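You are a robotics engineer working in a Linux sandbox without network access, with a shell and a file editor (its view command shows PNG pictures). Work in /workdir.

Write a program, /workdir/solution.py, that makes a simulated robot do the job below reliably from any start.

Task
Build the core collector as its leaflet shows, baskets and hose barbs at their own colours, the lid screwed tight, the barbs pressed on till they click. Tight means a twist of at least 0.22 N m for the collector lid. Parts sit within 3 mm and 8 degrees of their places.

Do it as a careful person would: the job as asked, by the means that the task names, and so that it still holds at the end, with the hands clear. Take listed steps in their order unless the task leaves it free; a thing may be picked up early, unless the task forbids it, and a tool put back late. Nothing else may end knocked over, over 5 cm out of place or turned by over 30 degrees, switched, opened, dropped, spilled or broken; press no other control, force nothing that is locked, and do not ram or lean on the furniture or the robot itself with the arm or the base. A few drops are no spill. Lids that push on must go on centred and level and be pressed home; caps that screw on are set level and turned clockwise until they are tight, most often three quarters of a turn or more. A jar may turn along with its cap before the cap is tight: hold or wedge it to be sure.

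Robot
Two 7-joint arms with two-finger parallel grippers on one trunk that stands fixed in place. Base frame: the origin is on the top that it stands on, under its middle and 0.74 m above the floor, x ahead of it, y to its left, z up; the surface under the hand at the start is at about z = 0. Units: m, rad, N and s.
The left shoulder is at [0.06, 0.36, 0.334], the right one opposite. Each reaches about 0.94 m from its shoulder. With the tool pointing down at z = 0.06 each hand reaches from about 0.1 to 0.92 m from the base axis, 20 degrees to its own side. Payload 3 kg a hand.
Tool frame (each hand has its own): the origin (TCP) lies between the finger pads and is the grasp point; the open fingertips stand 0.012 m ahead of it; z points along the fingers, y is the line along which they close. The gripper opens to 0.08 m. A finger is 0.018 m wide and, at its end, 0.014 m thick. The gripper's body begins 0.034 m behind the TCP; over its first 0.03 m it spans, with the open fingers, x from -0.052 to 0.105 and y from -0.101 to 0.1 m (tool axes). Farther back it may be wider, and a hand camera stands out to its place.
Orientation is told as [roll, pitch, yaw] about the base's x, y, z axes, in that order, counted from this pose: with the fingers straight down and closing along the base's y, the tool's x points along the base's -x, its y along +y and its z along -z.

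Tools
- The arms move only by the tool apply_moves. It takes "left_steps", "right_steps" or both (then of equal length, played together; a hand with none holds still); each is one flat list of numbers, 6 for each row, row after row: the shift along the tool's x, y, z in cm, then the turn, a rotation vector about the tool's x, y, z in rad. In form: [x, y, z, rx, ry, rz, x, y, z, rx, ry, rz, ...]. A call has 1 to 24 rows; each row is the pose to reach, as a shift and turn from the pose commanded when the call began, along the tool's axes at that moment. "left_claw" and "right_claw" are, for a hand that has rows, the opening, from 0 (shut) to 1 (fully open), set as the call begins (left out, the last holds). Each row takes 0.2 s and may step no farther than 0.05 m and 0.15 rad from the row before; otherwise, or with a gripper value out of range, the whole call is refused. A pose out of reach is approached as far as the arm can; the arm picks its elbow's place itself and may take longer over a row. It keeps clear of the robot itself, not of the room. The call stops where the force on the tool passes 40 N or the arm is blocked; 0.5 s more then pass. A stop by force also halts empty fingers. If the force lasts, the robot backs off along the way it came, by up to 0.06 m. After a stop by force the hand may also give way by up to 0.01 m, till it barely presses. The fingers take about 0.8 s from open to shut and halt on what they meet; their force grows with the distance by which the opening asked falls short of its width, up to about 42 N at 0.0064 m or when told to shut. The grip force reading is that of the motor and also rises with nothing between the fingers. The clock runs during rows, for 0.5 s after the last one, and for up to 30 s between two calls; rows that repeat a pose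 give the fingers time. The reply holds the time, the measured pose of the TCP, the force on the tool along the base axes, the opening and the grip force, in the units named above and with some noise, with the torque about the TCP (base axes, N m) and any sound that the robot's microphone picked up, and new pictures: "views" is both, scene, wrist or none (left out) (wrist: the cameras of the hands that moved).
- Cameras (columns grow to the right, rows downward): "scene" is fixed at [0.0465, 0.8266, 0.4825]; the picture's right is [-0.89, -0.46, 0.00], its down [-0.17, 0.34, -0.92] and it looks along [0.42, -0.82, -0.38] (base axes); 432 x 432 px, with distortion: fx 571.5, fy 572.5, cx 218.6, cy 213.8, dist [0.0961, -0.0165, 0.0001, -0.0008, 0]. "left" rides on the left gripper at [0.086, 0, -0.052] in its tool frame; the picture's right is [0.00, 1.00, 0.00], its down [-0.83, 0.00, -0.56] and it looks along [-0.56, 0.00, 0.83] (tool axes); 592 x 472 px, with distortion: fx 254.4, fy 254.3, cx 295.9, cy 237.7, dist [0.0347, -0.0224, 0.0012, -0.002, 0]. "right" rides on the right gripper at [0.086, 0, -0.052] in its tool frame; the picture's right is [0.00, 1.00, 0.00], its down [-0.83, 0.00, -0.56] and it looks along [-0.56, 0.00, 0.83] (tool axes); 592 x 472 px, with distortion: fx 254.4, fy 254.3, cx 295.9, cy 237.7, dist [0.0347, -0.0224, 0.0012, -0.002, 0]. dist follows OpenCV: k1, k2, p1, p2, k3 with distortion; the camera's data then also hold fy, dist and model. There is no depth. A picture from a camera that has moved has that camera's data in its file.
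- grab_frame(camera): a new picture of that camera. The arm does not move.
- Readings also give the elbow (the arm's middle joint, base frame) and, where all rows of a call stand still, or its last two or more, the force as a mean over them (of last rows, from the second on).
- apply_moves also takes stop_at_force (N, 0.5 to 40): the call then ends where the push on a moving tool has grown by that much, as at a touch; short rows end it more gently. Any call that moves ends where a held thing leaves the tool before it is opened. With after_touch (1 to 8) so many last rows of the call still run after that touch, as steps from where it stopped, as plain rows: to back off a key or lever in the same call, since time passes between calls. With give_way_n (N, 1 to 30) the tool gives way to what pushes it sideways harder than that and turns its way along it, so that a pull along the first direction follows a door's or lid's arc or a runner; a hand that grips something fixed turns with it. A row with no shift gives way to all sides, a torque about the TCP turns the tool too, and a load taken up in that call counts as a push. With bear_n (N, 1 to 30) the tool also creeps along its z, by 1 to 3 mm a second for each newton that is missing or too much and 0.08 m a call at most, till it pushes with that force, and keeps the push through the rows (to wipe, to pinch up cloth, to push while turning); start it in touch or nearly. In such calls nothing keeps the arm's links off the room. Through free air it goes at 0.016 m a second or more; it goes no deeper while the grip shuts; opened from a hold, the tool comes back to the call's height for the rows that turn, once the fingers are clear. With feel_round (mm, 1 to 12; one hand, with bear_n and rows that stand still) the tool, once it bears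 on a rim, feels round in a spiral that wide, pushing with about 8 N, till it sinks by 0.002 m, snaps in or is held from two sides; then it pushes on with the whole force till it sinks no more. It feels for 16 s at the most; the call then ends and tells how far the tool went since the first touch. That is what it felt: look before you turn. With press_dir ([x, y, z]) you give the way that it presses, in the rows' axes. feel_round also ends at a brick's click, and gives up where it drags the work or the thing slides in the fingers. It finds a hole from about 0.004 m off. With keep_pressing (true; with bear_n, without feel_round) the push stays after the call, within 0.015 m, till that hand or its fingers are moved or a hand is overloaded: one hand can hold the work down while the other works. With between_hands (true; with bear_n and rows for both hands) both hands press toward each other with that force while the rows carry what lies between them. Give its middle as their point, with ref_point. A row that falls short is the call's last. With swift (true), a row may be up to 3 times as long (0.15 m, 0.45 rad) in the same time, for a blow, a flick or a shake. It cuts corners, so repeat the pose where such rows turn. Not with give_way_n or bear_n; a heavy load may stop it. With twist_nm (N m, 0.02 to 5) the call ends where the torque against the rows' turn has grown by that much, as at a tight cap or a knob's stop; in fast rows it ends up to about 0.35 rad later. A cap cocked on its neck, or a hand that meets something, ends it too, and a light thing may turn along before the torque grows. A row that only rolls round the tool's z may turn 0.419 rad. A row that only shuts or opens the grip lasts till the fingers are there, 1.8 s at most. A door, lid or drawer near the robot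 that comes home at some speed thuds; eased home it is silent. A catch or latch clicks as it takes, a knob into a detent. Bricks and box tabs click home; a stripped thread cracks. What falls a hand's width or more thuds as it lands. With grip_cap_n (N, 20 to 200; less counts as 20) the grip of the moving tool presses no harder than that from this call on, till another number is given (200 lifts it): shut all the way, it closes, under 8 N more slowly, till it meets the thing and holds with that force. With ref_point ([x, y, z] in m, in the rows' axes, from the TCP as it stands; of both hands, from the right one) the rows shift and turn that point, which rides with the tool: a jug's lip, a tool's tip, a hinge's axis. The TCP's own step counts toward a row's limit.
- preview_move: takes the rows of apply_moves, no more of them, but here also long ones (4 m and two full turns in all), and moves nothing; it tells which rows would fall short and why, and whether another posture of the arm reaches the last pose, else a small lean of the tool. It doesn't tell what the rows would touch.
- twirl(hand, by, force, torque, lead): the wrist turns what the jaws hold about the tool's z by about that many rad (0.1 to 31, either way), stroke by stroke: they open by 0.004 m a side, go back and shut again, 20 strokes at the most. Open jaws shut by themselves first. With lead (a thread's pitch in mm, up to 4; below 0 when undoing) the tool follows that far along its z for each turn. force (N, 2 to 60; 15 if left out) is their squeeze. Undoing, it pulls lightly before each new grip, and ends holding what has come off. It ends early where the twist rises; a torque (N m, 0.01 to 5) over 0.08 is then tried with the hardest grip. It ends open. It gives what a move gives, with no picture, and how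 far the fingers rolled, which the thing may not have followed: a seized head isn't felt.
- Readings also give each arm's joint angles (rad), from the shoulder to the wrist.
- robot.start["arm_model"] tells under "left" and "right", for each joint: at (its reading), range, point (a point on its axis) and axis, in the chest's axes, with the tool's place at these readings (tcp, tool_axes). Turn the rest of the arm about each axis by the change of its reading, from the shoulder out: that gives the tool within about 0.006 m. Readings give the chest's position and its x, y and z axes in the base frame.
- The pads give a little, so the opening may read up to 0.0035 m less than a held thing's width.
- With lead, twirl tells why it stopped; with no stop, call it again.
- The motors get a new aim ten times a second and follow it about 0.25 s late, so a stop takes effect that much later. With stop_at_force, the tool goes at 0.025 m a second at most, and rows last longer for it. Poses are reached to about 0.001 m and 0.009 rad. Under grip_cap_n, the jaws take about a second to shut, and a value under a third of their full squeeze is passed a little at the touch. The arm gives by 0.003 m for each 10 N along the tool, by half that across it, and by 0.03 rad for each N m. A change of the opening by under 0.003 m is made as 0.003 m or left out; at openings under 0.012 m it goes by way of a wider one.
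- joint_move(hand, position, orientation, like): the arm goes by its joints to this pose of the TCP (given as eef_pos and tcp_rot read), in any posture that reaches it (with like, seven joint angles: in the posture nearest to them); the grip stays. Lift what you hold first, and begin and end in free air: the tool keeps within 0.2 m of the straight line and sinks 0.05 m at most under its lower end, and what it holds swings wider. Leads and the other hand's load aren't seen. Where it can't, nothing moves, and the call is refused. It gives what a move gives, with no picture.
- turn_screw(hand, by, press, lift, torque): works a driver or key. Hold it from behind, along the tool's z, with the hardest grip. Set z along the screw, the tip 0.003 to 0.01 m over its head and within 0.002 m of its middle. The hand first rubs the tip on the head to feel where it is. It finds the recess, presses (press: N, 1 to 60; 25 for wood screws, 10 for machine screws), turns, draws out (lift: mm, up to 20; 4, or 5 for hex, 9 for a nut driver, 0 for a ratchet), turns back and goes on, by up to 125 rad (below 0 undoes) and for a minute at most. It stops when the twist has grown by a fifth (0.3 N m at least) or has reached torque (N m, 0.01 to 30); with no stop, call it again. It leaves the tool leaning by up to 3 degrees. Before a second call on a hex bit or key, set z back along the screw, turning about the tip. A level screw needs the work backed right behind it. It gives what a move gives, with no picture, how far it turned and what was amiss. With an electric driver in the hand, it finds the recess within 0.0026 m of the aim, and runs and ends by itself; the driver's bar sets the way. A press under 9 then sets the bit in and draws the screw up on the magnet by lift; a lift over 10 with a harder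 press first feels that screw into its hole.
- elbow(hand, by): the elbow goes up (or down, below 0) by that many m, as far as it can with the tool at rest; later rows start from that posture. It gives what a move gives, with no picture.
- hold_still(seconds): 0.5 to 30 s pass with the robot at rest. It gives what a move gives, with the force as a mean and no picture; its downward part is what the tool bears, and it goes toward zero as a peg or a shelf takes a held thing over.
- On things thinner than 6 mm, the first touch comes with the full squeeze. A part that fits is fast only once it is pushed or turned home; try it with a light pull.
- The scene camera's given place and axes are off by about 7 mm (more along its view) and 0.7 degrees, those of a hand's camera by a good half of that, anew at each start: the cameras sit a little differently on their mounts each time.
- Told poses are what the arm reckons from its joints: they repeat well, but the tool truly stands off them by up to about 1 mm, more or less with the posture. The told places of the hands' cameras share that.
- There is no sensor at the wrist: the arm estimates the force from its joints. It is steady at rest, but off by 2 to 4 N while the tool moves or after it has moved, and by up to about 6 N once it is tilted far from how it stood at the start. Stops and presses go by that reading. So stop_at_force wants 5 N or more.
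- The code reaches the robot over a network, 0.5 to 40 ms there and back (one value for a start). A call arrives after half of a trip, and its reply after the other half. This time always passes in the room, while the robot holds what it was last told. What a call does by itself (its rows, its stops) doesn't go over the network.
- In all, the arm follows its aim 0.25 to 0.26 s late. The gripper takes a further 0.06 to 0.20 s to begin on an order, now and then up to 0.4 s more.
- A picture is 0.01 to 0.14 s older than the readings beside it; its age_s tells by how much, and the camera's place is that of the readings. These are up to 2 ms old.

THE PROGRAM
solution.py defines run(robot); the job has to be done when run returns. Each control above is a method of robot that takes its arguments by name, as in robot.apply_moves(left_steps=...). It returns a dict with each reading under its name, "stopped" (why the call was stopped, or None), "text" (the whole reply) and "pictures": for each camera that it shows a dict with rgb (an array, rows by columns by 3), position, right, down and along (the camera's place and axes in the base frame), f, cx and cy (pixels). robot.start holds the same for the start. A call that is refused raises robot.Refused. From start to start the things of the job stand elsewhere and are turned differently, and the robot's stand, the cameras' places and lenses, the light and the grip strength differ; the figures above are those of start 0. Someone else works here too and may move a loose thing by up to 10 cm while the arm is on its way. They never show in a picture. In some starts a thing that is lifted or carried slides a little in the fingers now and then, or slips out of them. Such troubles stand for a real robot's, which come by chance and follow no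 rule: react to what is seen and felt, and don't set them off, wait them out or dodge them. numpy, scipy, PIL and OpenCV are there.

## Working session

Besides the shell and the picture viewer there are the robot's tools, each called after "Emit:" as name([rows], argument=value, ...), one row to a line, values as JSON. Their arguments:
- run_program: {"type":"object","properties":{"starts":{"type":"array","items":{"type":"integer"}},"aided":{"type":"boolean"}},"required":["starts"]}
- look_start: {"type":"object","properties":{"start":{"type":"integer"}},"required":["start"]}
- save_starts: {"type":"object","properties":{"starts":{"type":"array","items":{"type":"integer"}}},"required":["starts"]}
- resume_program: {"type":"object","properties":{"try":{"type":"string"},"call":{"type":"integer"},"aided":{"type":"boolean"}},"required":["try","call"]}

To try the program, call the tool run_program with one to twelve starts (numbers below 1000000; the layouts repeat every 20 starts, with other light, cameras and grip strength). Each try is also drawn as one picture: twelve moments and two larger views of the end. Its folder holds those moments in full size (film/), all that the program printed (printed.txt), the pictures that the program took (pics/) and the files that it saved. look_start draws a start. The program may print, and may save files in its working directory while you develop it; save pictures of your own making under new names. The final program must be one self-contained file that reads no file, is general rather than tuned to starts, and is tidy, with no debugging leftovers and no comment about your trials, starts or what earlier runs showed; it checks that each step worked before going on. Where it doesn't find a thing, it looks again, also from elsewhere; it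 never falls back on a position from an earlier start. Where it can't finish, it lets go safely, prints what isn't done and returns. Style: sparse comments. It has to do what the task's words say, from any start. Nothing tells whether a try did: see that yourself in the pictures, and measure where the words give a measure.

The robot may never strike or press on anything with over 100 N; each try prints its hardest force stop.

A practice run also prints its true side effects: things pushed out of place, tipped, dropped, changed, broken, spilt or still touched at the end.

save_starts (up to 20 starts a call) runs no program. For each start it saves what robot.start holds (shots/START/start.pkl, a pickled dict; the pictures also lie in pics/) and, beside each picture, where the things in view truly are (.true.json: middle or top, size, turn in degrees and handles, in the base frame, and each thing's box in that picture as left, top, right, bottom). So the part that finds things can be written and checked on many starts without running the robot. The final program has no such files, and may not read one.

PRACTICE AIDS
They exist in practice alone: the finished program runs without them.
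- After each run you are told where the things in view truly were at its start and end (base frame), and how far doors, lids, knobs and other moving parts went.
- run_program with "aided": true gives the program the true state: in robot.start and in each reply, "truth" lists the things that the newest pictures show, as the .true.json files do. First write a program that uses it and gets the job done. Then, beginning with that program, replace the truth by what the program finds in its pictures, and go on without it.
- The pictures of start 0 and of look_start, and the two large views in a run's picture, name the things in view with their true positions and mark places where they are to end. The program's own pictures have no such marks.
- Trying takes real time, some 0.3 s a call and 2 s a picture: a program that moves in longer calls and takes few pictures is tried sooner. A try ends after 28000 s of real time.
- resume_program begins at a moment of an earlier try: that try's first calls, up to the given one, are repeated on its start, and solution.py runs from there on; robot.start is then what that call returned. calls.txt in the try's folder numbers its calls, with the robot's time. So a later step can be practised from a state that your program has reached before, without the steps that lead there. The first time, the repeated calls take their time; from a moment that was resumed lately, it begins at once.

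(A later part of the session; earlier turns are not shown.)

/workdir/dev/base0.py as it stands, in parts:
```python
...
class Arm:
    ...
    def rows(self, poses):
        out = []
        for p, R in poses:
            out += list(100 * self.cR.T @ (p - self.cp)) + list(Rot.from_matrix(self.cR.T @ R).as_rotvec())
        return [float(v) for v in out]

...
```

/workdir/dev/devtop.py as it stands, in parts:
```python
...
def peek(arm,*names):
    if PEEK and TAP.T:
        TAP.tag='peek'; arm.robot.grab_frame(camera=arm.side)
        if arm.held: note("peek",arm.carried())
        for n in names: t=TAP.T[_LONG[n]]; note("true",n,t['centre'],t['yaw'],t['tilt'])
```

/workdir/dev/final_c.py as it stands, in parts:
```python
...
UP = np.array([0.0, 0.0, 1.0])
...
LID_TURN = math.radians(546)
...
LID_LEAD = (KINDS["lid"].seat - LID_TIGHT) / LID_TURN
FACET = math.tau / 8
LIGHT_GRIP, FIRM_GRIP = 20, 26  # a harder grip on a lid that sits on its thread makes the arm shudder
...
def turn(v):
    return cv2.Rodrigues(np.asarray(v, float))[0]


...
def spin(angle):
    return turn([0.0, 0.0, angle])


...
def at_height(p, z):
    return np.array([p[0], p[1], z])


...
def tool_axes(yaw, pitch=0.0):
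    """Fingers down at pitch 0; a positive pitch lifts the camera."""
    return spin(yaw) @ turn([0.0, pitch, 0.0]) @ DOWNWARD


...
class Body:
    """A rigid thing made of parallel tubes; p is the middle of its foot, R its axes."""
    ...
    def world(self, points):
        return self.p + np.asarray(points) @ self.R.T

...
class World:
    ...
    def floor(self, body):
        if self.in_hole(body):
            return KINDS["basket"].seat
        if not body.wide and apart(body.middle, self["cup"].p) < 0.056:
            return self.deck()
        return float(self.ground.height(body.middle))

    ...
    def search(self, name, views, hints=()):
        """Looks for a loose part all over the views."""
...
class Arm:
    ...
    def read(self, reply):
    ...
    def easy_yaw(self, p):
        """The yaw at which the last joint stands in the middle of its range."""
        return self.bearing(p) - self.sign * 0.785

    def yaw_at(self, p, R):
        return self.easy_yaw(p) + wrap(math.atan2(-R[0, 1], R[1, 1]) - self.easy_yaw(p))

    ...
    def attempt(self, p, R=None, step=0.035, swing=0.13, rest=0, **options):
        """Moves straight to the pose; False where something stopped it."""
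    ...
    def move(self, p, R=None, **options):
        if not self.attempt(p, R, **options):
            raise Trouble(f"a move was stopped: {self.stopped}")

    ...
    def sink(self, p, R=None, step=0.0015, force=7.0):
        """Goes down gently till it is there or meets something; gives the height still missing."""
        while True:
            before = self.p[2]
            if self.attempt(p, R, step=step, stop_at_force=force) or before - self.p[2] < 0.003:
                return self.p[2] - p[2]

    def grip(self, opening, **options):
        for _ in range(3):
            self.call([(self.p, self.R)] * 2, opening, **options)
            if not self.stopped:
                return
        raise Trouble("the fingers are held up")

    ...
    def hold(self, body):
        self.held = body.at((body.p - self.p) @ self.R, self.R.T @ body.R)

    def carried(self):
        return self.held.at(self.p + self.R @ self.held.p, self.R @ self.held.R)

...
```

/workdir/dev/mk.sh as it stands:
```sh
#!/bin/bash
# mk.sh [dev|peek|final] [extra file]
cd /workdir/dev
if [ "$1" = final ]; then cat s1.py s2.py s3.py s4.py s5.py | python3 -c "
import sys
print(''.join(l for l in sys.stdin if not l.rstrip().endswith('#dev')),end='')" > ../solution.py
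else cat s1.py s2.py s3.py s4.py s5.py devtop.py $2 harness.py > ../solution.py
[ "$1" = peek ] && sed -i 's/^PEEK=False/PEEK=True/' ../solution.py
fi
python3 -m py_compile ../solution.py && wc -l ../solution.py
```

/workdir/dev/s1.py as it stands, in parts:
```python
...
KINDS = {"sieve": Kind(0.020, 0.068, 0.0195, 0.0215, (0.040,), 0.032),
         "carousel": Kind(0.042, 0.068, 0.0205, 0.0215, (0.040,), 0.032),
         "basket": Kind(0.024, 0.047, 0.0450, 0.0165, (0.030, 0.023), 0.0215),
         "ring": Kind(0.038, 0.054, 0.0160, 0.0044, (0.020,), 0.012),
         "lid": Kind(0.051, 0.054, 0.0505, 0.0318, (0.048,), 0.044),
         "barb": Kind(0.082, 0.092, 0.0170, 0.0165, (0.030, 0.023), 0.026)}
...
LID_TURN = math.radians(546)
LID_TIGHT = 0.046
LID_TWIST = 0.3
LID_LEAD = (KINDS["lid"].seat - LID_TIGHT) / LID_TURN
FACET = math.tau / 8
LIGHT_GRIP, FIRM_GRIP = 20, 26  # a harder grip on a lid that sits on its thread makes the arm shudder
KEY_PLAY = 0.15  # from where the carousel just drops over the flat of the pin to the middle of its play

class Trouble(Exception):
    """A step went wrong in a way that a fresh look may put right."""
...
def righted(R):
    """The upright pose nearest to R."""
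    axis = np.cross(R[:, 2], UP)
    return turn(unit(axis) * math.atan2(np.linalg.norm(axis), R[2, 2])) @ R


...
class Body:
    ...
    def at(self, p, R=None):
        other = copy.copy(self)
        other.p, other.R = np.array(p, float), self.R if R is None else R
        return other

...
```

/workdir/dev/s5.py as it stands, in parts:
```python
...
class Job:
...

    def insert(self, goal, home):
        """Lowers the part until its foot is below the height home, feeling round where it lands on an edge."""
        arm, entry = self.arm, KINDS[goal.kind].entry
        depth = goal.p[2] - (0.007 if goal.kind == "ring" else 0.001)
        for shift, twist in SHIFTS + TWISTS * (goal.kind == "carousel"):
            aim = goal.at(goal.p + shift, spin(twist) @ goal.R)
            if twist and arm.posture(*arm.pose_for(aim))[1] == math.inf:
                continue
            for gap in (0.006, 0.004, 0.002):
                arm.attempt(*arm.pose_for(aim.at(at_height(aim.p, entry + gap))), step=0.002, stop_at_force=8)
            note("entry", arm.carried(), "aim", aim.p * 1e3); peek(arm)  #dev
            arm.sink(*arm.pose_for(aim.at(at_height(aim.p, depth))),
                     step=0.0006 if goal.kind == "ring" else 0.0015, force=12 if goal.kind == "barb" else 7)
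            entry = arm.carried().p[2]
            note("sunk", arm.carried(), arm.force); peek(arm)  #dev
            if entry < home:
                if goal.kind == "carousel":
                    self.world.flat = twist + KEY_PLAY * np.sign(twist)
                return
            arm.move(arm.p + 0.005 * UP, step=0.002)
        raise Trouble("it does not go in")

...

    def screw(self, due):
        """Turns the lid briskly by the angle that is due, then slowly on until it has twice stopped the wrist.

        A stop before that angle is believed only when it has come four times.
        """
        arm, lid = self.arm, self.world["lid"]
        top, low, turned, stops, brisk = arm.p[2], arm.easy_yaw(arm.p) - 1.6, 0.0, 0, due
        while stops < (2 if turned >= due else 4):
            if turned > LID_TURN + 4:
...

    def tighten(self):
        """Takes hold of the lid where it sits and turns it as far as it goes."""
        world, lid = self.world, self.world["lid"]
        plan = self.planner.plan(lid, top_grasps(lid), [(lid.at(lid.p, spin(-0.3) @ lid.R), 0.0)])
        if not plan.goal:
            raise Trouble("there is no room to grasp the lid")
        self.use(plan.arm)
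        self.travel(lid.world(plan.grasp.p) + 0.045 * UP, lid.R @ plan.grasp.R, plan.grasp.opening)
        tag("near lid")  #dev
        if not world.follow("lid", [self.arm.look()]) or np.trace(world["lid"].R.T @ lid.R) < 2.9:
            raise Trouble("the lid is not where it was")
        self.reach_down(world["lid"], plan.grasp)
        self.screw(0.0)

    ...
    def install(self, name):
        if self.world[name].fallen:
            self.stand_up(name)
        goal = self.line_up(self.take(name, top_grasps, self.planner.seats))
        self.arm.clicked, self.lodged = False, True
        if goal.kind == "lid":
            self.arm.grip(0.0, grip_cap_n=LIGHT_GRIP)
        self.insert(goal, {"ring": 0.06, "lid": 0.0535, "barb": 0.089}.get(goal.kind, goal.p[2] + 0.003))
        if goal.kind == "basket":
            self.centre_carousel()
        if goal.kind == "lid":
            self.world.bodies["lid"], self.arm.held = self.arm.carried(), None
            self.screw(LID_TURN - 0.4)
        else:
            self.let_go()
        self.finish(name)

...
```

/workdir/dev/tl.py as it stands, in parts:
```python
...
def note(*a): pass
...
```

Emit:
resume_program(try="049_start26220", call=332, aided=true)

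```text
start 26220: the program ran to its end; ended at 561 s after 52 calls; force stops 0; side effects: none; picture: runs/056_start26220/film.png
truly, at the start (base frame, m): sieve disc middle [0.255, 0.175, 0.019], turned 149.0 degrees; basket carousel middle [0.42, 0.304, 0.018], turned -71.0 degrees; red core basket middle [0.39, -0.02, 0.031], turned -90.0 degrees; orange core basket middle [0.43, 0.125, 0.031], turned -114.0 degrees; yellow core basket middle [0.347, -0.115, 0.031], turned -74.0 degrees; green core basket middle [0.39, 0.06, 0.031], turned -90.0 degrees; blue core basket middle [0.39, -0.06, 0.031], turned -90.0 degrees; purple core basket middle [0.39, 0.02, 0.031], turned -90.0 degrees; seal ring middle [0.265, -0.205, 0.012], turned -90.0 degrees; collector lid middle [0.434, -0.242, 0.035], turned -94.0 degrees; vacuum hose barb middle [0.455, 0.057, 0.017], turned 159.0 degrees; probe hose barb middle [0.466, -0.05, 0.017], turned -19.0 degrees; yellow sorting bin middle [0.6, 0.395, 0.028], turned -90.0 degrees; core collector leaflet middle [0.62, 0.0, 0.133], turned -90.0 degrees; grey sorting bin middle [0.6, -0.395, 0.028], turned -90.0 degrees; blue sorting bin middle [0.6, 0.55, 0.028], turned -90.0 degrees
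truly, at the end (base frame, m): sieve disc middle [0.27, 0.001, 0.031], turned 149.0 degrees; basket carousel middle [0.27, 0.0, 0.054], turned -91.0 degrees; red core basket middle [0.27, -0.036, 0.047], turned -90.0 degrees; orange core basket middle [0.301, -0.018, 0.047], turned -116.0 degrees; yellow core basket middle [0.302, 0.018, 0.047], turned -74.0 degrees; blue core basket middle [0.239, 0.018, 0.047], turned -90.0 degrees; purple core basket middle [0.239, -0.017, 0.047], turned -135.0 degrees; seal ring middle [0.27, -0.001, 0.042], turned -90.0 degrees; collector lid middle [0.27, 0.0, 0.073], turned -105.0 degrees; vacuum hose barb middle [0.454, 0.055, 0.016], turned -113.0 degrees; probe hose barb middle [0.465, -0.052, 0.016], turned -108.0 degrees; collector cup middle [0.27, 0.0, 0.038], turned -90.0 degrees; core collector board middle [0.345, 0.0, 0.009], turned -90.0 degrees; core collector leaflet middle [0.62, 0.0, 0.133], turned -90.0 degrees; blue sorting bin middle [0.6, 0.55, 0.028], turned -90.0 degrees
before [0.2703 0.0005 0.1021] [ 1.1 -1.9 -1.8] lid [0.27, 0.0, 0.078] 96.0 [0.05, 0.106] cup [0.27, 0.0, 0.038] -90.0
lifted [0.2697 0.0007 0.1039] [-0.9  0.1 -1.8] lid [0.269, 0.001, 0.08] 96.0 [0.052, 0.107] cup [0.27, 0.0, 0.038] -90.0
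open [0.2697 0.0007 0.1039] [-1.6  0.1 -0.3] lid [0.27, 0.0, 0.078] 96.0 [0.051, 0.105] cup [0.27, 0.0, 0.038] -90.0
after [ 0.2703 -0.0007  0.1319] [ 0.7  1.1 -0.1] lid [0.27, 0.0, 0.073] -105.0 [0.046, 0.1] cup [0.27, 0.0, 0.038] -90.0
['106 True 0 [3.5,-1.7,0.7]', '286 True 0 [-12.4,-3.7,2.1]', '417 False 0 [-1.5,-0.9,0.4]', '466 True 0 [1.9,-1.5,1.6]', '523 True 0 [-2.7,-2.1,-0.3]', '561 False 1 [-1.2,0.8,0.2]', '562 False 2 [-2.1,0.3,0.2]']
```

```bash
cd /workdir/dev; cat > x8.py <<'EOF'

def run(robot):
    job = Job(robot); arm = job.arm = min(job.arms, key=lambda a: a.p[2])
    def T(n='collector lid'):
        robot.grab_frame(camera=arm.side); return robot.T[n]
    p0, yaw0 = arm.p, arm.yaw_at(arm.p, arm.R)
    low = arm.easy_yaw(p0) - 1.6
    arm.move(p0 + 0.005 * UP, step=0.002)
    for dx, dy, pitch, roll in TRIALS:
        R = turn([roll, pitch, 0]) @ tool_axes(yaw0)
        p = np.array([p0[0] + dx / 1e3, p0[1] + dy / 1e3, 0.1015])
        for gap in (0.007, 0.006, 0.005):
            arm.attempt(p + gap * UP, R, step=0.002, stop_at_force=8)
        arm.sink(p - 0.001 * UP, R, step=0.0015, force=7)
        t = T(); y0 = t['yaw']
        s = f"{dx, dy, pitch, roll} down {(arm.p*1e3).round(1)} F{arm.force} r{robot.last[arm.side+'_tcp_rot'][:2]} {t['centre']} {t['foot_top_z']} y{y0}"
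        job.world.bodies['lid'] = Body('lid', at_height(arm.p, 0.051), spin(math.pi))
        job.screw(LID_TURN - 0.4)
        total = [int(l.split('stroke ')[1].split()[0]) for l in robot.lines if '# stroke' in l][-1]
        print(s, 'total', total, 'end', T()['yaw'], 'cup', robot.T['collector cup']['yaw'], robot.T['collector cup']['centre'], flush=True)
        left, yaw, z = math.radians(total), arm.yaw_at(arm.p, arm.R), 0.0968
        first = True
        while left > 0.02:
            yaw -= FACET * math.floor((yaw - low) / FACET)
            arm.move(at_height(p0, arm.p[2]), tool_axes(yaw), swing=0.25)
            for _ in range(2): arm.move(at_height(p0, z), tool_axes(yaw), step=0.006)
            arm.grip(0.0, grip_cap_n=FIRM_GRIP if first else LIGHT_GRIP)
            stroke = 0.5 if first else min(left, low + 3.3 - yaw)
            arm.attempt(arm.p + LID_LEAD * stroke * UP, spin(stroke) @ arm.R, swing=0.04 if first else 0.13)
            new = arm.yaw_at(arm.p, arm.R); left -= new - yaw; z += LID_LEAD * (new - yaw); yaw = new; first = False
            arm.grip(0.044)
        for _ in range(2): arm.move(at_height(p0, 0.1015), tool_axes(yaw0), swing=0.25)
        arm.grip(0.0, grip_cap_n=LIGHT_GRIP)
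        arm.move(arm.p, spin(0.15) @ arm.R)
        if not arm.attempt(arm.p + 0.006 * UP, step=0.001, stop_at_force=10): print('stuck', arm.p, T()); return
TRIALS = [(0, 0, 0, 0), (0, 0, 0.012, 0), (0, 0.8, 0, 0), (0, -1.2, 0, 0), (0.8, -0.4, 0, 0), (-0.8, -0.4, 0, 0), (0, -0.4, -0.015, 0), (0, -0.4, 0, 0.015)]
EOF
./mk.sh dev x8.py
```

```text
1656 ../solution.py
```

Emit:
resume_program(try="049_start26220", call=332, aided=true)

```text
start 26220: the program ran to its end; ended at 901 s after 245 calls; force stops 0; side effects: core lid is still touched; picture: runs/057_start26220/film.png
truly, at the start (base frame, m): sieve disc middle [0.255, 0.175, 0.019], turned 149.0 degrees; basket carousel middle [0.42, 0.304, 0.018], turned -71.0 degrees; red core basket middle [0.39, -0.02, 0.031], turned -90.0 degrees; orange core basket middle [0.43, 0.125, 0.031], turned -114.0 degrees; yellow core basket middle [0.347, -0.115, 0.031], turned -74.0 degrees; green core basket middle [0.39, 0.06, 0.031], turned -90.0 degrees; blue core basket middle [0.39, -0.06, 0.031], turned -90.0 degrees; purple core basket middle [0.39, 0.02, 0.031], turned -90.0 degrees; seal ring middle [0.265, -0.205, 0.012], turned -90.0 degrees; collector lid middle [0.434, -0.242, 0.035], turned -94.0 degrees; vacuum hose barb middle [0.455, 0.057, 0.017], turned 159.0 degrees; probe hose barb middle [0.466, -0.05, 0.017], turned -19.0 degrees; yellow sorting bin middle [0.6, 0.395, 0.028], turned -90.0 degrees; core collector leaflet middle [0.62, 0.0, 0.133], turned -90.0 degrees; grey sorting bin middle [0.6, -0.395, 0.028], turned -90.0 degrees; blue sorting bin middle [0.6, 0.55, 0.028], turned -90.0 degrees
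truly, at the end (base frame, m): basket carousel middle [0.269, 0.001, 0.054], turned -82.0 degrees; red core basket middle [0.274, -0.035, 0.047], turned -83.0 degrees; orange core basket middle [0.302, -0.013, 0.047], turned -108.0 degrees; yellow core basket middle [0.297, 0.023, 0.047], turned -67.0 degrees; green core basket middle [0.264, 0.036, 0.047], turned -84.0 degrees; blue core basket middle [0.235, 0.014, 0.047], turned -82.0 degrees; purple core basket middle [0.24, -0.022, 0.047], turned -127.0 degrees; seal ring middle [0.269, 0.001, 0.042], turned -83.0 degrees; collector lid middle [0.268, 0.001, 0.073], turned -84.0 degrees; vacuum hose barb middle [0.454, 0.055, 0.016], turned -113.0 degrees; probe hose barb middle [0.465, -0.052, 0.016], turned -108.0 degrees; collector cup middle [0.268, 0.001, 0.038], turned -82.0 degrees; core collector board middle [0.345, 0.0, 0.009], turned -90.0 degrees; core collector leaflet middle [0.62, 0.0, 0.133], turned -90.0 degrees; blue sorting bin middle [0.6, 0.55, 0.028], turned -90.0 degrees
(0, 0, 0, 0) down [270.4  -0.3 101.5] F[ 0.5 -2.7  0.8] r[0.0, -0.002] [0.27, 0.0, 0.078] [0.051, 0.105] y96.0 total 547 end -90.0 cup -90.0 [0.27, 0.0, 0.038]
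(0, 0, 0.012, 0) down [269.8   0.3 101.8] F[ 0.8  3.1 -4.1] r[0.009, -0.002] [0.269, 0.0, 0.078] [0.051, 0.105] y96.0 total 547 end -90.0 cup -90.0 [0.269, 0.0, 0.038]
(0, 0.8, 0, 0) down [270.1   0.6 102.5] F[-0.4  1.6 -0.1] r[-0.002, 0.0] [0.27, 0.0, 0.078] [0.051, 0.105] y96.0 total 549 end -92.0 cup -90.0 [0.27, 0.0, 0.038]
stuck [0.2697 0.0007 0.1018] {'name': 'collector lid', 'centre': [0.268, 0.001, 0.073], 'size': [0.129, 0.129, 0.054], 'yaw': -84.0, 'tilt': 0, 'foot_top_z': [0.046, 0.1]}
```

```bash
cd /workdir/dev; cat > td.py <<'EOF'
import re,glob
for f in sorted(glob.glob('/workdir/runs/0[2-4]*/log.txt')):
    L=open(f).read().splitlines()
    ii=[i for i,l in enumerate(L) if '# entry lid' in l]
    if not ii: continue
    i=ii[-1]; out=[]
    for l in L[i:]:
        if '# sunk' in l: break
        m=re.match(r'(\d+) t(\S+) apply_moves (\w)\w+ rows(\d+) (\{.*?\}) p(\[.*?\]) r(\[.*?\]) F(\[.*?\]) M(\[.*?\])',l)
        if m: out.append(f"{m[3]} z{eval(m[6])[2]*1e3:.1f} r{[round(x*1e3) for x in eval(m[7])[:2]]} F{eval(m[8])[2]}".replace(', ',','))
        elif 'stopped in' in l: out[-1]+='!'
    st=[]
    for l in L[i:]:
        if 'done lid' in l: break
        if '# stroke' in l: st.append(l.split('stroke ')[1].split()[0])
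    print(f.split('/')[3][:3],f.split('/')[3][9:],len(ii),st[-1:] , ' | '.join(out))
EOF
python3 td.py
```

```text
024 1 1 ['560'] r z103.0 r[3,-3] F0.7
024 12 1 ['554'] l z100.9 r[2,-8] F-0.2! | l z100.9 r[2,-8] F4.2!
024 8 1 ['546'] r z100.7 r[2,-3] F-2.9! | r z100.7 r[2,-3] F1.3!
025 10 1 ['555'] r z101.3 r[7,-5] F-1.8! | r z101.4 r[5,-5] F-5.8!
025 11 4 ['557'] r z101.0 r[-16,44] F0.0! | r z101.0 r[-16,44] F2.5
025 18 1 ['561'] r z101.3 r[7,3] F1.1! | r z101.3 r[7,3] F1.2
025 19 1 ['556'] r z100.7 r[5,-4] F3.4! | r z100.7 r[4,-4] F3.0!
025 3 1 ['554'] r z101.8 r[2,-5] F0.8! | r z101.8 r[2,-7] F0.7
025 5 1 ['577'] l z101.0 r[2,0] F-7.8! | l z101.6 r[4,2] F-0.6!
025 6 1 ['554'] r z101.4 r[5,0] F-3.4! | r z101.4 r[5,0] F0.1!
028 120 1 ['558'] r z101.1 r[0,2] F-2.0! | r z101.1 r[0,2] F0.9
028 121 1 ['569'] r z101.0 r[0,4] F-1.6! | r z101.0 r[0,4] F-0.9
028 122 1 ['552'] l z100.4 r[-4,1] F12.0! | l z100.3 r[-4,3] F8.5!
028 123 1 ['558'] r z101.1 r[4,0] F-4.0! | r z101.1 r[4,0] F-3.7!
028 124 1 ['554'] l z101.4 r[5,3] F-3.3! | l z101.4 r[5,4] F1.1
028 125 1 ['556'] r z101.3 r[-1,-10] F-2.4! | r z101.3 r[-1,-10] F-2.8
028 126 1 ['557'] r z101.2 r[10,7] F-3.7! | r z101.3 r[9,3] F-5.4
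028 127 1 ['554'] l z100.9 r[5,1] F0.2! | l z100.9 r[4,1] F0.2
028 128 1 ['555'] l z106.4 r[4,14] F-0.8
028 129 1 ['555'] r z101.3 r[7,-3] F0.1
028 130 1 ['556'] r z102.6 r[-7,0] F-0.7! | r z101.0 r[3,-4] F-17.5!
028 131 1 ['554'] r z101.0 r[-5,7] F-2.5! | r z101.0 r[-5,7] F-4.0!
030 132 1 ['551'] l z100.6 r[3,5] F-8.5! | l z100.6 r[0,3] F-7.8!
030 133 1 ['554'] l z100.6 r[3,4] F-2.6! | l z100.6 r[3,4] F-4.9
030 134 4 ['558'] r z100.7 r[-11,49] F-3.0! | r z100.7 r[-11,49] F0.7!
030 135 1 ['553'] r z100.6 r[3,0] F1.2! | r z100.6 r[3,0] F1.9
030 136 1 ['556'] r z100.5 r[0,5] F0.7! | r z100.5 r[0,5] F-2.9
030 137 1 ['553'] r z102.7 r[-5,21] F-0.8
030 138 1 ['556'] r z100.9 r[2,9] F-2.8! | r z100.9 r[2,9] F-1.9
030 139 1 ['553'] r z101.0 r[-2,-5] F-6.3! | r z100.9 r[0,-7] F-8.4!
030 244 1 ['552'] r z104.5 r[-4,2] F-1.2! | r z104.5 r[-4,-2] F-0.4
030 247 1 ['556'] l z101.7 r[-2,-3] F0.8! | l z101.7 r[-1,-3] F2.2
030 248 1 ['556'] l z101.5 r[0,-3] F-1.9! | l z101.5 r[0,-3] F-1.2
030 251 1 ['558'] r z100.8 r[0,7] F-2.4! | r z100.8 r[0,5] F-2.3!
033 6105 1 ['549'] l z101.3 r[-5,2] F-16.9! | l z101.2 r[-2,0] F0.8!
033 9168 1 ['554'] l z100.7 r[0,-5] F-1.0
039 307 1 ['547'] l z101.7 r[-3,-7] F2.0! | l z101.7 r[-3,-7] F3.2!
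039 310 1 ['546'] l z101.3 r[0,-12] F-2.8! | l z101.3 r[0,-12] F0.5!
039 325 1 ['546'] r z101.4 r[9,5] F0.0! | r z101.4 r[9,5] F-0.1
039 330 1 ['548'] l z100.6 r[2,2] F-2.1
039 6105 1 ['545'] r z101.1 r[5,12] F0.9! | r z101.1 r[6,9] F-0.2
039 9168 1 ['545'] l z100.7 r[0,-2] F-2.8! | l z100.7 r[0,-2] F0.7
045 11227 1 ['546'] l z101.2 r[-2,0] F-10.6! | l z101.2 r[0,0] F-2.1!
045 13000 1 ['547'] r z101.2 r[-2,9] F2.7
045 21167 1 ['546'] l z101.3 r[2,5] F6.7! | l z101.3 r[0,3] F1.3!
```

```bash
cd /workdir/dev; cp bak6/s?.py .; python3 - <<'EOF'
s=open('s5.py').read()
def rep(a,b):
    global s
    assert s.count(a)==1,(s.count(a),a)
    s=s.replace(a,b)
rep('''    def insert(self, goal, home):
        """Lowers the part until its foot is below the height home, feeling round where it lands on an edge."""
        arm, entry = self.arm, KINDS[goal.kind].entry
''','''    def insert(self, goal):
        """Lowers the part until it is in, feeling round where it lands on an edge."""
        arm, entry = self.arm, KINDS[goal.kind].entry
        home = {"ring": 0.06, "lid": 0.0535, "barb": 0.089}.get(goal.kind, goal.p[2] + 0.003)
''')
i=s.index('    def screw(self, due):'); j=s.index('    def tighten(self):')
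s=s[:i]+'''    def regrip(self, p, yaw, cap):
        arm = self.arm
        arm.grip(KINDS["lid"].release)
        for _ in range(2):
            arm.move(p, tool_axes(yaw), swing=0.25)
        arm.grip(0.0, grip_cap_n=cap)
        if abs(arm.width - KINDS["lid"].width) > 0.0035:
            raise Trouble("the fingers did not close on the knob")

    def screw(self, due, limit=math.inf):
        """Turns the lid briskly by the angle that is due, then slowly on until it has twice stopped the wrist.

        A stop before that angle is believed only when it has come four times. False where it is loose at the limit.
        """
        arm, lid = self.arm, self.world["lid"]
        top, low, turned, stops, brisk = arm.p[2], arm.easy_yaw(arm.p) - 1.6, 0.0, 0, due
        while stops < (2 if turned >= due else 4):
            if turned > LID_TURN + 4:
                raise Trouble("the lid does not get tight")
            yaw, slow = arm.yaw_at(arm.p, arm.R), turned > brisk - 0.1
            if yaw < low + 0.8:
                yaw += FACET * math.floor((low + WRIST_SWEEP - yaw) / FACET)
            self.regrip(at_height(arm.p, max(top - LID_LEAD * turned, LID_TIGHT + KINDS["lid"].hold)), yaw,
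                        FIRM_GRIP if slow else LIGHT_GRIP)
            stroke = 0.7 if stops else min(0.7, limit - turned) if slow else min(yaw - low, brisk - turned)
            free = arm.attempt(arm.p - LID_LEAD * stroke * UP, spin(-stroke) @ arm.R,
                               swing=0.03 if slow else 0.13, twist_nm=LID_TWIST)
            stroke = yaw - arm.yaw_at(arm.p, arm.R)
            turned += stroke
            stops = 0 if free or not slow else 1 if stroke > 0.2 else stops + 1
            if free or stroke < 0.2:
                brisk = due if free else 0.0
            self.world.bodies["lid"] = lid.at(at_height(lid.p, LID_TIGHT), spin(-turned) @ righted(lid.R))
            note("stroke", round(math.degrees(turned)), free, stops, arm.force, arm.width); peek(arm, "lid", "cup")  #dev
            if free and turned > limit - 0.04:
                return False
        arm.grip(KINDS["lid"].release, grip_cap_n=200)
        arm.move(arm.p + 0.035 * UP, step=0.006)
        return True

    def unscrew(self, angle):
        """Turns the loose lid back off its thread and keeps hold of it."""
        arm, bodies, low = self.arm, self.world.bodies, self.arm.easy_yaw(self.arm.p) - 1.6
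        while angle > 0:
            yaw = low + (arm.yaw_at(arm.p, arm.R) - low) % FACET
            stroke = min(angle, low + WRIST_SWEEP - yaw)
            self.regrip(arm.p, yaw, LIGHT_GRIP)
            arm.move(arm.p + LID_LEAD * stroke * UP, spin(stroke) @ arm.R)
            bodies["lid"] = bodies["lid"].at(bodies["lid"].p, spin(stroke) @ bodies["lid"].R)
            angle -= stroke
            note("back", round(math.degrees(angle)), arm.force); peek(arm, "lid", "cup")  #dev
        lid = bodies.pop("lid")
        arm.hold(lid.at(at_height(lid.p, KINDS["lid"].seat)))

    def close_lid(self, goal):
        """Screws the lid on, anew where the thread has caught so late that the ports would end askew."""
        for limit in (LID_LATE, LID_LATE, math.inf):
            self.world.bodies["lid"], self.arm.held = self.arm.carried(), None
            if self.screw(LID_TURN - 0.4, limit):
                return
            print("lid: its thread caught late, so it is set on again.")
            self.unscrew(limit + 0.3)
            self.insert(goal)

'''+s[j:]
rep('''        self.insert(goal, {"ring": 0.06, "lid": 0.0535, "barb": 0.089}.get(goal.kind, goal.p[2] + 0.003))
''','''        self.insert(goal)
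''')
rep('''            self.world.bodies["lid"], self.arm.held = self.arm.carried(), None
            self.screw(LID_TURN - 0.4)
        else:''','''            self.close_lid(goal)
        else:''')
open('s5.py','w').write(s)
s=open('s1.py').read()
rep('''LID_TIGHT = 0.046
''','''LID_LATE = LID_TURN + 0.1
LID_TIGHT = 0.046
''')
rep('''FACET = math.tau / 8
''','''FACET = math.tau / 8
WRIST_SWEEP = 3.3
''')
open('s1.py','w').write(s)
EOF
cat > x7.py <<'EOF'

def run(robot):
    job = Job(robot); arm = job.arm = min(job.arms, key=lambda a: a.p[2])
    lid = Body('lid', at_height(arm.p, 0.051), spin(math.pi)); arm.hold(lid)
    def st(t):
        robot.grab_frame(camera=arm.side); T = robot.T
        print(t, arm.p, arm.force, 'lid', T['collector lid']['centre'], T['collector lid']['yaw'], T['collector lid']['foot_top_z'], 'cup', T['collector cup']['centre'], T['collector cup']['yaw'])
    st('before')
    job.close_lid(lid)
    st('after')
    print([l.split('# ')[1].split(' 0.03')[0] for l in robot.lines if '# stroke' in l or '# back' in l or '# sunk' in l])
EOF
./mk.sh peek x7.py
```

```text
1664 ../solution.py
```

Emit:
resume_program(try="049_start26220", call=332, aided=true)

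```text
start 26220: the program ran to its end; ended at 671 s after 113 calls; force stops 0; side effects: none; picture: runs/058_start26220/film.png
truly, at the start (base frame, m): sieve disc middle [0.255, 0.175, 0.019], turned 149.0 degrees; basket carousel middle [0.42, 0.304, 0.018], turned -71.0 degrees; red core basket middle [0.39, -0.02, 0.031], turned -90.0 degrees; orange core basket middle [0.43, 0.125, 0.031], turned -114.0 degrees; yellow core basket middle [0.347, -0.115, 0.031], turned -74.0 degrees; green core basket middle [0.39, 0.06, 0.031], turned -90.0 degrees; blue core basket middle [0.39, -0.06, 0.031], turned -90.0 degrees; purple core basket middle [0.39, 0.02, 0.031], turned -90.0 degrees; seal ring middle [0.265, -0.205, 0.012], turned -90.0 degrees; collector lid middle [0.434, -0.242, 0.035], turned -94.0 degrees; vacuum hose barb middle [0.455, 0.057, 0.017], turned 159.0 degrees; probe hose barb middle [0.466, -0.05, 0.017], turned -19.0 degrees; yellow sorting bin middle [0.6, 0.395, 0.028], turned -90.0 degrees; core collector leaflet middle [0.62, 0.0, 0.133], turned -90.0 degrees; grey sorting bin middle [0.6, -0.395, 0.028], turned -90.0 degrees; blue sorting bin middle [0.6, 0.55, 0.028], turned -90.0 degrees
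truly, at the end (base frame, m): sieve disc middle [0.27, 0.001, 0.031], turned 149.0 degrees; basket carousel middle [0.27, 0.0, 0.054], turned -91.0 degrees; red core basket middle [0.27, -0.036, 0.047], turned -90.0 degrees; orange core basket middle [0.301, -0.018, 0.047], turned -116.0 degrees; yellow core basket middle [0.302, 0.018, 0.047], turned -74.0 degrees; green core basket middle [0.27, 0.035, 0.047], turned -90.0 degrees; blue core basket middle [0.239, 0.019, 0.047], turned -90.0 degrees; purple core basket middle [0.239, -0.017, 0.047], turned -135.0 degrees; seal ring middle [0.27, 0.0, 0.042], turned -90.0 degrees; collector lid middle [0.27, 0.0, 0.073], turned -90.0 degrees; vacuum hose barb middle [0.454, 0.055, 0.016], turned -113.0 degrees; probe hose barb middle [0.465, -0.052, 0.016], turned -108.0 degrees; collector cup middle [0.27, 0.0, 0.038], turned -90.0 degrees; core collector board middle [0.345, 0.0, 0.009], turned -90.0 degrees; core collector leaflet middle [0.62, 0.0, 0.133], turned -90.0 degrees; blue sorting bin middle [0.6, 0.55, 0.028], turned -90.0 degrees
before [0.2703 0.0005 0.1021] [ 1.1 -1.9 -1.8] lid [0.27, 0.0, 0.078] 96.0 [0.05, 0.106] cup [0.27, 0.0, 0.038] -90.0
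lid: its thread caught late, so it is set on again.
after [0.2705 0.0006 0.131 ] [-1.2  1.1  0. ] lid [0.27, 0.0, 0.073] -90.0 [0.046, 0.1] cup [0.27, 0.0, 0.038] -90.0
['stroke 106 True 0 [0.2,1.3,1.1]', 'stroke 286 True 0 [-4.3,-0.8,4.5]', 'stroke 466 True 0 [-3.7,2.0,-0.4]', 'stroke 523 True 0 [-1.5,1.6,-0.5]', 'stroke 551 True 0 [1.2,0.1,-0.9]', 'back 384 [0.0,0.7,-0.9]', 'back 204 [-0.1,-1.8,2.2]', 'back 25 [-0.8,-0.5,-1.9]', 'back 0 [-1.6,1.5,1.1]', 'sunk lid(270.7,0.3,51.0 t0 y180 |e 0.7,0.3,-0.0 T0 Y-173) [2.5,-0.4,-0.1]', 'stroke 151 True 0 [-4.4,-1.5,1.6]', 'stroke 168 False 0 [0.3,0.7,1.1]', 'stroke 331 True 0 [-1.0,1.0,0.1]', 'stroke 511 True 0 [-3.1,1.9,-0.2]', 'stroke 523 True 0 [-1.4,0.5,-0.1]', 'stroke 545 False 1 [-0.9,0.7,0.7]', 'stroke 547 False 2 [-1.0,0.2,-0.7]']
```

```bash
cd /workdir/dev; python3 - <<'EOF'
s=open('s5.py').read()
def rep(a,b):
    global s
    assert s.count(a)==1,(s.count(a),a)
    s=s.replace(a,b)
rep('''        A stop before that angle is believed only when it has come four times. False where it is loose at the limit.
''','''        A stop before that angle is believed only when it has come four times. A lid that is still loose at the
        limit is unscrewed again, and False is given.
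''')
rep('''            if free and turned > limit - 0.04:
                return False
''','''            if free and turned > limit - 0.04:
                self.unscrew(turned + 0.3)
                return False
''')
rep('''            self.unscrew(limit + 0.3)
''','')
open('s5.py','w').write(s)
EOF
./mk.sh peek x7.py
```

```text
1665 ../solution.py
```

Emit:
resume_program(try="049_start34395", call=354, aided=true)

```text
start 34395: the program ran to its end; ended at 684 s after 108 calls; force stops 0; side effects: none; picture: runs/059_start34395/film.png
truly, at the start (base frame, m): sieve disc middle [0.216, 0.261, 0.019], turned -179.0 degrees; basket carousel middle [0.42, 0.235, 0.02], turned 90.0 degrees; red core basket middle [0.39, -0.02, 0.031], turned -90.0 degrees; orange core basket middle [0.397, 0.153, 0.031], turned 62.0 degrees; yellow core basket middle [0.362, -0.102, 0.031], turned -118.0 degrees; green core basket middle [0.39, 0.06, 0.031], turned -90.0 degrees; blue core basket middle [0.39, -0.06, 0.031], turned -90.0 degrees; purple core basket middle [0.39, 0.02, 0.031], turned -90.0 degrees; seal ring middle [0.265, -0.205, 0.012], turned -90.0 degrees; collector lid middle [0.418, -0.237, 0.035], turned -86.0 degrees; vacuum hose barb middle [0.45, 0.03, 0.025], turned -90.0 degrees; probe hose barb middle [0.435, -0.022, 0.017], turned -93.0 degrees; core collector leaflet middle [0.621, 0.024, 0.133], turned -90.0 degrees; grey sorting bin middle [0.6, -0.395, 0.028], turned -90.0 degrees; yellow sorting bin middle [0.6, 0.395, 0.028], turned -90.0 degrees; core collector board middle [0.345, 0.0, 0.009], turned -90.0 degrees
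truly, at the end (base frame, m): sieve disc middle [0.271, 0.0, 0.031], turned 172.0 degrees; basket carousel middle [0.271, 0.0, 0.054], turned -89.0 degrees; red core basket middle [0.272, -0.036, 0.047], turned -90.0 degrees; orange core basket middle [0.302, -0.017, 0.047], turned 63.0 degrees; yellow core basket middle [0.301, 0.019, 0.047], turned -118.0 degrees; green core basket middle [0.27, 0.036, 0.047], turned -89.0 degrees; blue core basket middle [0.239, 0.017, 0.047], turned -90.0 degrees; purple core basket middle [0.24, -0.019, 0.047], turned -134.0 degrees; seal ring middle [0.27, 0.0, 0.042], turned -92.0 degrees; collector lid middle [0.27, 0.0, 0.073], turned -92.0 degrees; vacuum hose barb middle [0.45, 0.03, 0.025], turned -90.0 degrees; probe hose barb middle [0.433, -0.022, 0.016], turned 180.0 degrees; collector cup middle [0.27, 0.0, 0.038], turned -90.0 degrees; core collector board middle [0.345, 0.0, 0.009], turned -90.0 degrees; core collector leaflet middle [0.621, 0.024, 0.133], turned -90.0 degrees; blue sorting bin middle [0.6, 0.55, 0.028], turned -90.0 degrees
before [2.694e-01 2.000e-04 1.050e-01] [-1.6  1.4  2.2] lid [0.27, 0.0, 0.078] 96.0 [0.05, 0.105] cup [0.27, 0.0, 0.038] -90.0
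lid: its thread caught late, so it is set on again.
after [ 0.2689 -0.0003  0.1343] [0.6 0.2 1. ] lid [0.27, 0.0, 0.073] -92.0 [0.046, 0.1] cup [0.27, 0.0, 0.038] -90.0
['stroke 105 True 0 [-0.5,-1.2,1.5]', 'stroke 286 True 0 [-12.4,-6.9,4.7]', 'stroke 466 True 0 [8.9,4.3,1.2]', 'stroke 523 True 0 [0.2,-0.8,2.6]', 'stroke 552 True 0 [-2.1,-6.8,3.9]', 'back 384 [-2.4,4.0,1.3]', 'back 204 [0.1,5.6,-5.7]', 'back 24 [0.0,-0.1,-0.4]', 'back 0 [-0.4,0.1,1.8]', 'sunk lid(269.7,-0.3,51.1 t0 y180 |e -0.4,-0.2,0.1 T0 Y-174) [1.0,-4.2,2.9]', 'stroke 152 True 0 [-0.2,0.2,2.3]', 'stroke 331 True 0 [-1.2,-0.8,5.7]', 'stroke 511 True 0 [-3.8,-0.6,2.8]', 'stroke 523 True 0 [-0.6,0.5,1.8]', 'stroke 548 False 1 [-1.5,-0.5,2.0]', 'stroke 549 False 2 [-1.4,-0.1,2.0]']
```

Emit:
resume_program(try="025_start5", call=539, aided=true)

```text
start 5: the program ran to its end; ended at 1133 s after 186 calls; force stops 1, the hardest at 46 N; side effects: core lid is still touched; picture: runs/060_start5/film.png
truly, at the start (base frame, m): sieve disc middle [0.238, 0.277, 0.019], turned 31.0 degrees; basket carousel middle [0.392, 0.252, 0.02], turned -87.0 degrees; red core basket middle [0.39, 0.03, 0.031], turned -90.0 degrees; orange core basket middle [0.328, 0.161, 0.031], turned -102.0 degrees; yellow core basket middle [0.341, -0.069, 0.031], turned -178.0 degrees; green core basket middle [0.39, 0.11, 0.031], turned -90.0 degrees; blue core basket middle [0.303, -0.042, 0.031], turned -86.0 degrees; purple core basket middle [0.39, 0.07, 0.031], turned -90.0 degrees; seal ring middle [0.265, -0.155, 0.012], turned -90.0 degrees; collector lid middle [0.418, -0.175, 0.035], turned 100.0 degrees; vacuum hose barb middle [0.435, 0.109, 0.017], turned 163.0 degrees; probe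 hose barb middle [0.442, -0.007, 0.017], turned -34.0 degrees; core collector leaflet middle [0.62, 0.05, 0.133], turned -90.0 degrees; yellow sorting bin middle [0.6, 0.445, 0.028], turned -90.0 degrees; grey sorting bin middle [0.6, -0.345, 0.028], turned -90.0 degrees; core collector board middle [0.345, 0.05, 0.009], turned -90.0 degrees
truly, at the end (base frame, m): sieve disc middle [0.266, 0.052, 0.031], turned 36.0 degrees; basket carousel middle [0.266, 0.052, 0.054], turned -92.0 degrees; red core basket middle [0.264, 0.016, 0.047], turned 90.0 degrees; orange core basket middle [0.296, 0.033, 0.047], turned -104.0 degrees; yellow core basket middle [0.297, 0.069, 0.047], turned -180.0 degrees; green core basket middle [0.267, 0.087, 0.047], turned -92.0 degrees; blue core basket middle [0.235, 0.071, 0.047], turned -55.0 degrees; purple core basket middle [0.234, 0.035, 0.047], turned -137.0 degrees; seal ring middle [0.267, 0.051, 0.042], turned -75.0 degrees; collector lid middle [0.266, 0.051, 0.077], turned 60.0 degrees; vacuum hose barb middle [0.435, 0.107, 0.016], turned -107.0 degrees; probe hose barb middle [0.442, -0.009, 0.016], turned -123.0 degrees; collector cup middle [0.266, 0.051, 0.038], turned -92.0 degrees; core collector board middle [0.345, 0.05, 0.009], turned -90.0 degrees; core collector leaflet middle [0.62, 0.05, 0.133], turned -90.0 degrees
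before [0.2689 0.0513 0.1015] [-2.2  2.  -0.6] lid [0.269, 0.051, 0.078] 96.0 [0.051, 0.105] cup [0.268, 0.052, 0.038] -89.0
lid: its thread caught late, so it is set on again.
lid: its thread caught late, so it is set on again.
Traceback (most recent call last):
  File "solution.py", line 1658, in run
    _inner(tap)
    ~~~~~~^^^^^
  File "solution.py", line 1615, in run
    job.close_lid(lid)
    ~~~~~~~~~~~~~^^^^^
  File "solution.py", line 1432, in close_lid
    if self.screw(LID_TURN - 0.4, limit):
       ~~~~~~~~~~^^^^^^^^^^^^^^^^^^^^^^^
  File "solution.py", line 1391, in screw
    raise Trouble("the lid does not get tight")
<run_path>.Trouble: the lid does not get tight
```

```bash
cd /workdir/dev; python3 - <<'EOF'
import re
L=open('/workdir/runs/060_start5/log.txt').read().splitlines()
for l in L:
    m=re.match(r'(\d+) t(\S+) apply_moves (\w)\w+ rows(\d+) (\{.*?\}) p(\[.*?\]) r(\[.*?\]) F(\[.*?\]) M(\[.*?\]) w(\S+) g(\S+) q(.*)',l)
    if m:
        p=[round(x*1e3,1) for x in eval(m[6])]; o=eval(m[5]); k='stroke' if 'twist_nm' in o else 'sink' if 'stop_at_force' in o else 'grip' if any('claw' in a for a in o) else 'move'
        last=f"{m[1]} {k}{m[4]} {p} y{eval(m[7])[2]:.2f} {m[8].replace(' ','')} w{float(m[10])*1e3:.1f} g{m[11]}"
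        if k=='sink': print(last)
    elif '# stroke' in l or '# back' in l: print(last,'#',' '.join(l.split()[1:4]),end=' ')
    elif '# true lid' in l: print(l.strip()[7:],end=' ')
    elif '# true cup' in l: print(l.strip()[7:])
    elif '# sunk' in l or '# entry' in l: print(l.strip())
    elif 'stopped in' in l and 'torque' not in l: print('  >',re.search(r'stopped in (row \d+).*?: (.{0,60})',l).groups())
EOF
```

```text
6 stroke18 [268.4, 51.5, 100.1] y2.92 [-5.0,1.7,1.1] w31.3 g20.5 # stroke 131 True lid [0.268,0.052,0.077] -35.0 0 cup [0.268,0.052,0.038] -89.0 0
13 stroke1 [268.4, 51.7, 98.3] y2.92 [-3.9,0.2,0.3] w31.3 g16.6 # stroke 311 True lid [0.268,0.052,0.075] 145.0 0 cup [0.268,0.052,0.038] -89.0 0
20 stroke2 [268.2, 51.8, 96.4] y2.92 [-3.7,-5.9,0.6] w31.3 g16.6 # stroke 491 True lid [0.268,0.052,0.074] -35.0 0 cup [0.268,0.052,0.038] -89.0 0
26 stroke5 [268.4, 51.7, 97.1] y-0.79 [0.7,-0.1,-0.6] w31.3 g20.8 # stroke 523 True lid [0.268,0.052,0.073] -67.0 0 cup [0.268,0.052,0.038] -89.0 0
32 stroke17 [268.4, 51.8, 95.8] y-1.28 [1.9,-1.9,0.9] w31.1 g25.3 # stroke 552 True lid [0.268,0.052,0.073] -96.0 0 cup [0.268,0.052,0.038] -89.0 0
38 move22 [268.5, 51.7, 96.8] y-0.06 [1.5,-0.1,-0.5] w31.3 g17.1 # back 409 [1.5,-0.1,-0.5] lid [0.268,0.052,0.074] 64.0 0 cup [0.268,0.052,0.038] -89.0 0
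45 move2 [267.7, 51.7, 97.9] y-0.05 [-6.1,0.0,-1.7] w31.3 g16.6 # back 229 [-6.1,0.0,-1.7] lid [0.268,0.052,0.076] -115.0 0 cup [0.268,0.052,0.038] -89.0 0
52 move2 [268.1, 51.6, 99.1] y-0.05 [-3.8,-1.7,-2.2] w31.3 g21.5 # back 50 [-3.8,-1.7,-2.2] lid [0.268,0.052,0.077] 65.0 0 cup [0.268,0.052,0.038] -89.0 0
58 move7 [268.5, 51.3, 98.9] y-2.31 [1.0,0.8,0.7] w32.0 g21.1 # back 0 [1.0,0.8,0.7] lid [0.268,0.051,0.078] 112.0 0 cup [0.268,0.052,0.038] -89.0 0
60 sink5 [267.5, 51.9, 108.4] y-2.62 [0.8,-1.3,-2.0] w32.0 g20.8
61 sink2 [269.0, 51.4, 106.2] y-2.61 [0.5,-1.8,0.0] w32.0 g20.6
62 sink2 [268.8, 51.8, 104.1] y-2.61 [1.4,-1.0,-0.6] w32.0 g21.0
# entry lid(269.2,51.7,56.2 t0 y-180 |e 0.2,-0.3,0.2 T0 Y-175) aim [268.9,51.3,51.0]
64 sink5 [268.6, 51.8, 99.9] y-2.61 [-0.1,-0.5,0.8] w31.3 g18.2
  > ('row 5', 'the force on the tool changed by as much as was asked; the c')
65 sink2 [268.5, 51.3, 100.0] y-2.61 [-0.3,-0.3,-0.2] w31.3 g18.5
  > ('row 2', 'the force on the tool changed by as much as was asked; the c')
# sunk lid(268.8,51.1,52.1 t0 y180 |e 0.9,0.1,1.1 T0 Y-173) [-0.3,-0.3,-0.2]
71 stroke24 [268.1, 51.7, 98.6] y2.91 [-0.7,-0.2,6.1] w31.3 g17.5 # stroke 178 True lid [0.268,0.052,0.076] -81.0 0 cup [0.268,0.052,0.038] -90.0 0
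78 stroke1 [268.0, 51.9, 96.1] y2.92 [-1.8,2.1,1.9] w31.3 g16.4 # stroke 358 True lid [0.268,0.052,0.075] 100.0 0 cup [0.268,0.052,0.038] -90.0 0
84 stroke23 [268.1, 51.7, 95.5] y-3.11 [2.7,-2.6,0.4] w31.3 g20.1 # stroke 524 True lid [0.268,0.052,0.075] 114.0 0 cup [0.268,0.052,0.038] -90.0 0
90 stroke17 [267.7, 51.6, 96.2] y-1.25 [-5.7,0.1,4.4] w31.5 g24.8 # stroke 552 True lid [0.268,0.052,0.076] -139.0 0 cup [0.268,0.052,0.038] -90.0 0
96 move22 [268.1, 51.6, 97.1] y-0.06 [-0.8,0.1,0.7] w31.3 g17.2 # back 411 [-0.8,0.1,0.7] lid [0.268,0.052,0.077] 19.0 0 cup [0.268,0.052,0.038] -90.0 0
103 move2 [267.9, 51.9, 98.6] y-0.06 [1.8,0.5,0.7] w33.5 g21.0 # back 231 [1.8,0.5,0.7] lid [0.268,0.052,0.078] 122.0 0 cup [0.268,0.052,0.038] -90.0 0
110 move2 [267.7, 52.0, 98.7] y-0.05 [1.3,0.2,-0.4] w33.5 g16.7 # back 51 [1.3,0.2,-0.4] lid [0.268,0.052,0.078] -59.0 0 cup [0.268,0.052,0.038] -90.0 0
116 move7 [267.5, 52.1, 98.3] y-2.29 [1.3,-2.2,0.2] w32.0 g21.0 # back 0 [1.3,-2.2,0.2] lid [0.267,0.052,0.078] -15.0 0 cup [0.268,0.052,0.038] -90.0 0
118 sink5 [268.1, 52.7, 108.6] y-2.59 [0.7,-1.7,-0.3] w32.0 g20.8
119 sink2 [267.5, 53.0, 105.1] y-2.59 [1.0,-1.3,0.0] w32.0 g21.2
120 sink1 [269.1, 52.5, 103.0] y-2.59 [-0.3,-0.2,-0.2] w32.0 g20.4
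# entry lid(270.1,51.1,55.7 t0 y180 |e 1.1,-0.9,-0.3 T0 Y58) aim [268.9,51.3,51.0]
122 sink4 [267.8, 52.2, 99.2] y-2.59 [-0.7,1.5,-0.8] w31.9 g20.3
  > ('row 4', 'the force on the tool changed by as much as was asked; the c')
123 sink2 [267.4, 52.3, 97.9] y-2.59 [0.0,1.0,0.8] w31.9 g20.8
  > ('row 2', 'the force on the tool changed by as much as was asked; the c')
# sunk lid(268.3,51.0,50.6 t0 y180 |e 1.4,-1.0,-0.4 T0 Y57) [0.0,1.0,0.8]
130 stroke1 [266.8, 51.8, 95.8] y2.92 [-1.5,-6.6,0.8] w31.3 g19.9 # stroke 179 True lid [0.266,0.052,0.076] -80.0 0 cup [0.266,0.052,0.038] -91.0 0
  > ('row 1', 'the force on the tool passed its limit at 46 N (the readings')
137 stroke1 [266.5, 51.8, 95.5] y2.92 [4.3,-2.9,-7.2] w31.3 g20.5 # stroke 359 False lid [0.267,0.052,0.076] -80.0 0 cup [0.267,0.052,0.038] -91.0 0
143 stroke23 [267.6, 51.7, 95.7] y-3.09 [1.2,-1.3,0.6] w31.5 g20.0 # stroke 523 True lid [0.267,0.052,0.076] -64.0 0 cup [0.267,0.052,0.038] -91.0 0
149 stroke24 [267.3, 50.8, 96.3] y-1.44 [0.6,-3.8,3.4] w31.3 g24.0 # stroke 564 True lid [0.267,0.052,0.077] 30.0 0 cup [0.267,0.052,0.038] -91.0 0
155 stroke24 [267.1, 50.8, 95.9] y-2.13 [-2.6,4.8,23.1] w31.3 g25.3 # stroke 604 True lid [0.267,0.051,0.077] -10.0 0 cup [0.267,0.051,0.038] -92.0 0
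161 stroke24 [266.6, 51.8, 95.9] y-2.83 [-1.6,-1.8,5.5] w31.3 g24.0 # stroke 644 True lid [0.266,0.052,0.076] -50.0 0 cup [0.266,0.051,0.038] -92.0 0
167 stroke24 [266.6, 50.9, 96.7] y-1.18 [-6.0,0.1,14.6] w31.5 g24.8 # stroke 684 True lid [0.266,0.051,0.077] 45.0 0 cup [0.266,0.051,0.038] -92.0 0
173 stroke24 [266.3, 50.5, 96.3] y-1.88 [-1.2,2.6,6.6] w31.3 g24.8 # stroke 724 True lid [0.266,0.051,0.077] 5.0 0 cup [0.266,0.051,0.038] -92.0 0
179 stroke24 [265.8, 51.2, 95.8] y-2.58 [4.6,-3.5,1.5] w31.3 g24.5 # stroke 765 True lid [0.266,0.051,0.077] -35.0 0 cup [0.266,0.051,0.038] -92.0 0
185 stroke24 [265.9, 51.6, 96.6] y-0.92 [0.3,1.4,21.3] w31.3 g25.4 # stroke 804 True lid [0.266,0.051,0.077] 60.0 0 cup [0.266,0.051,0.038] -92.0 0
```

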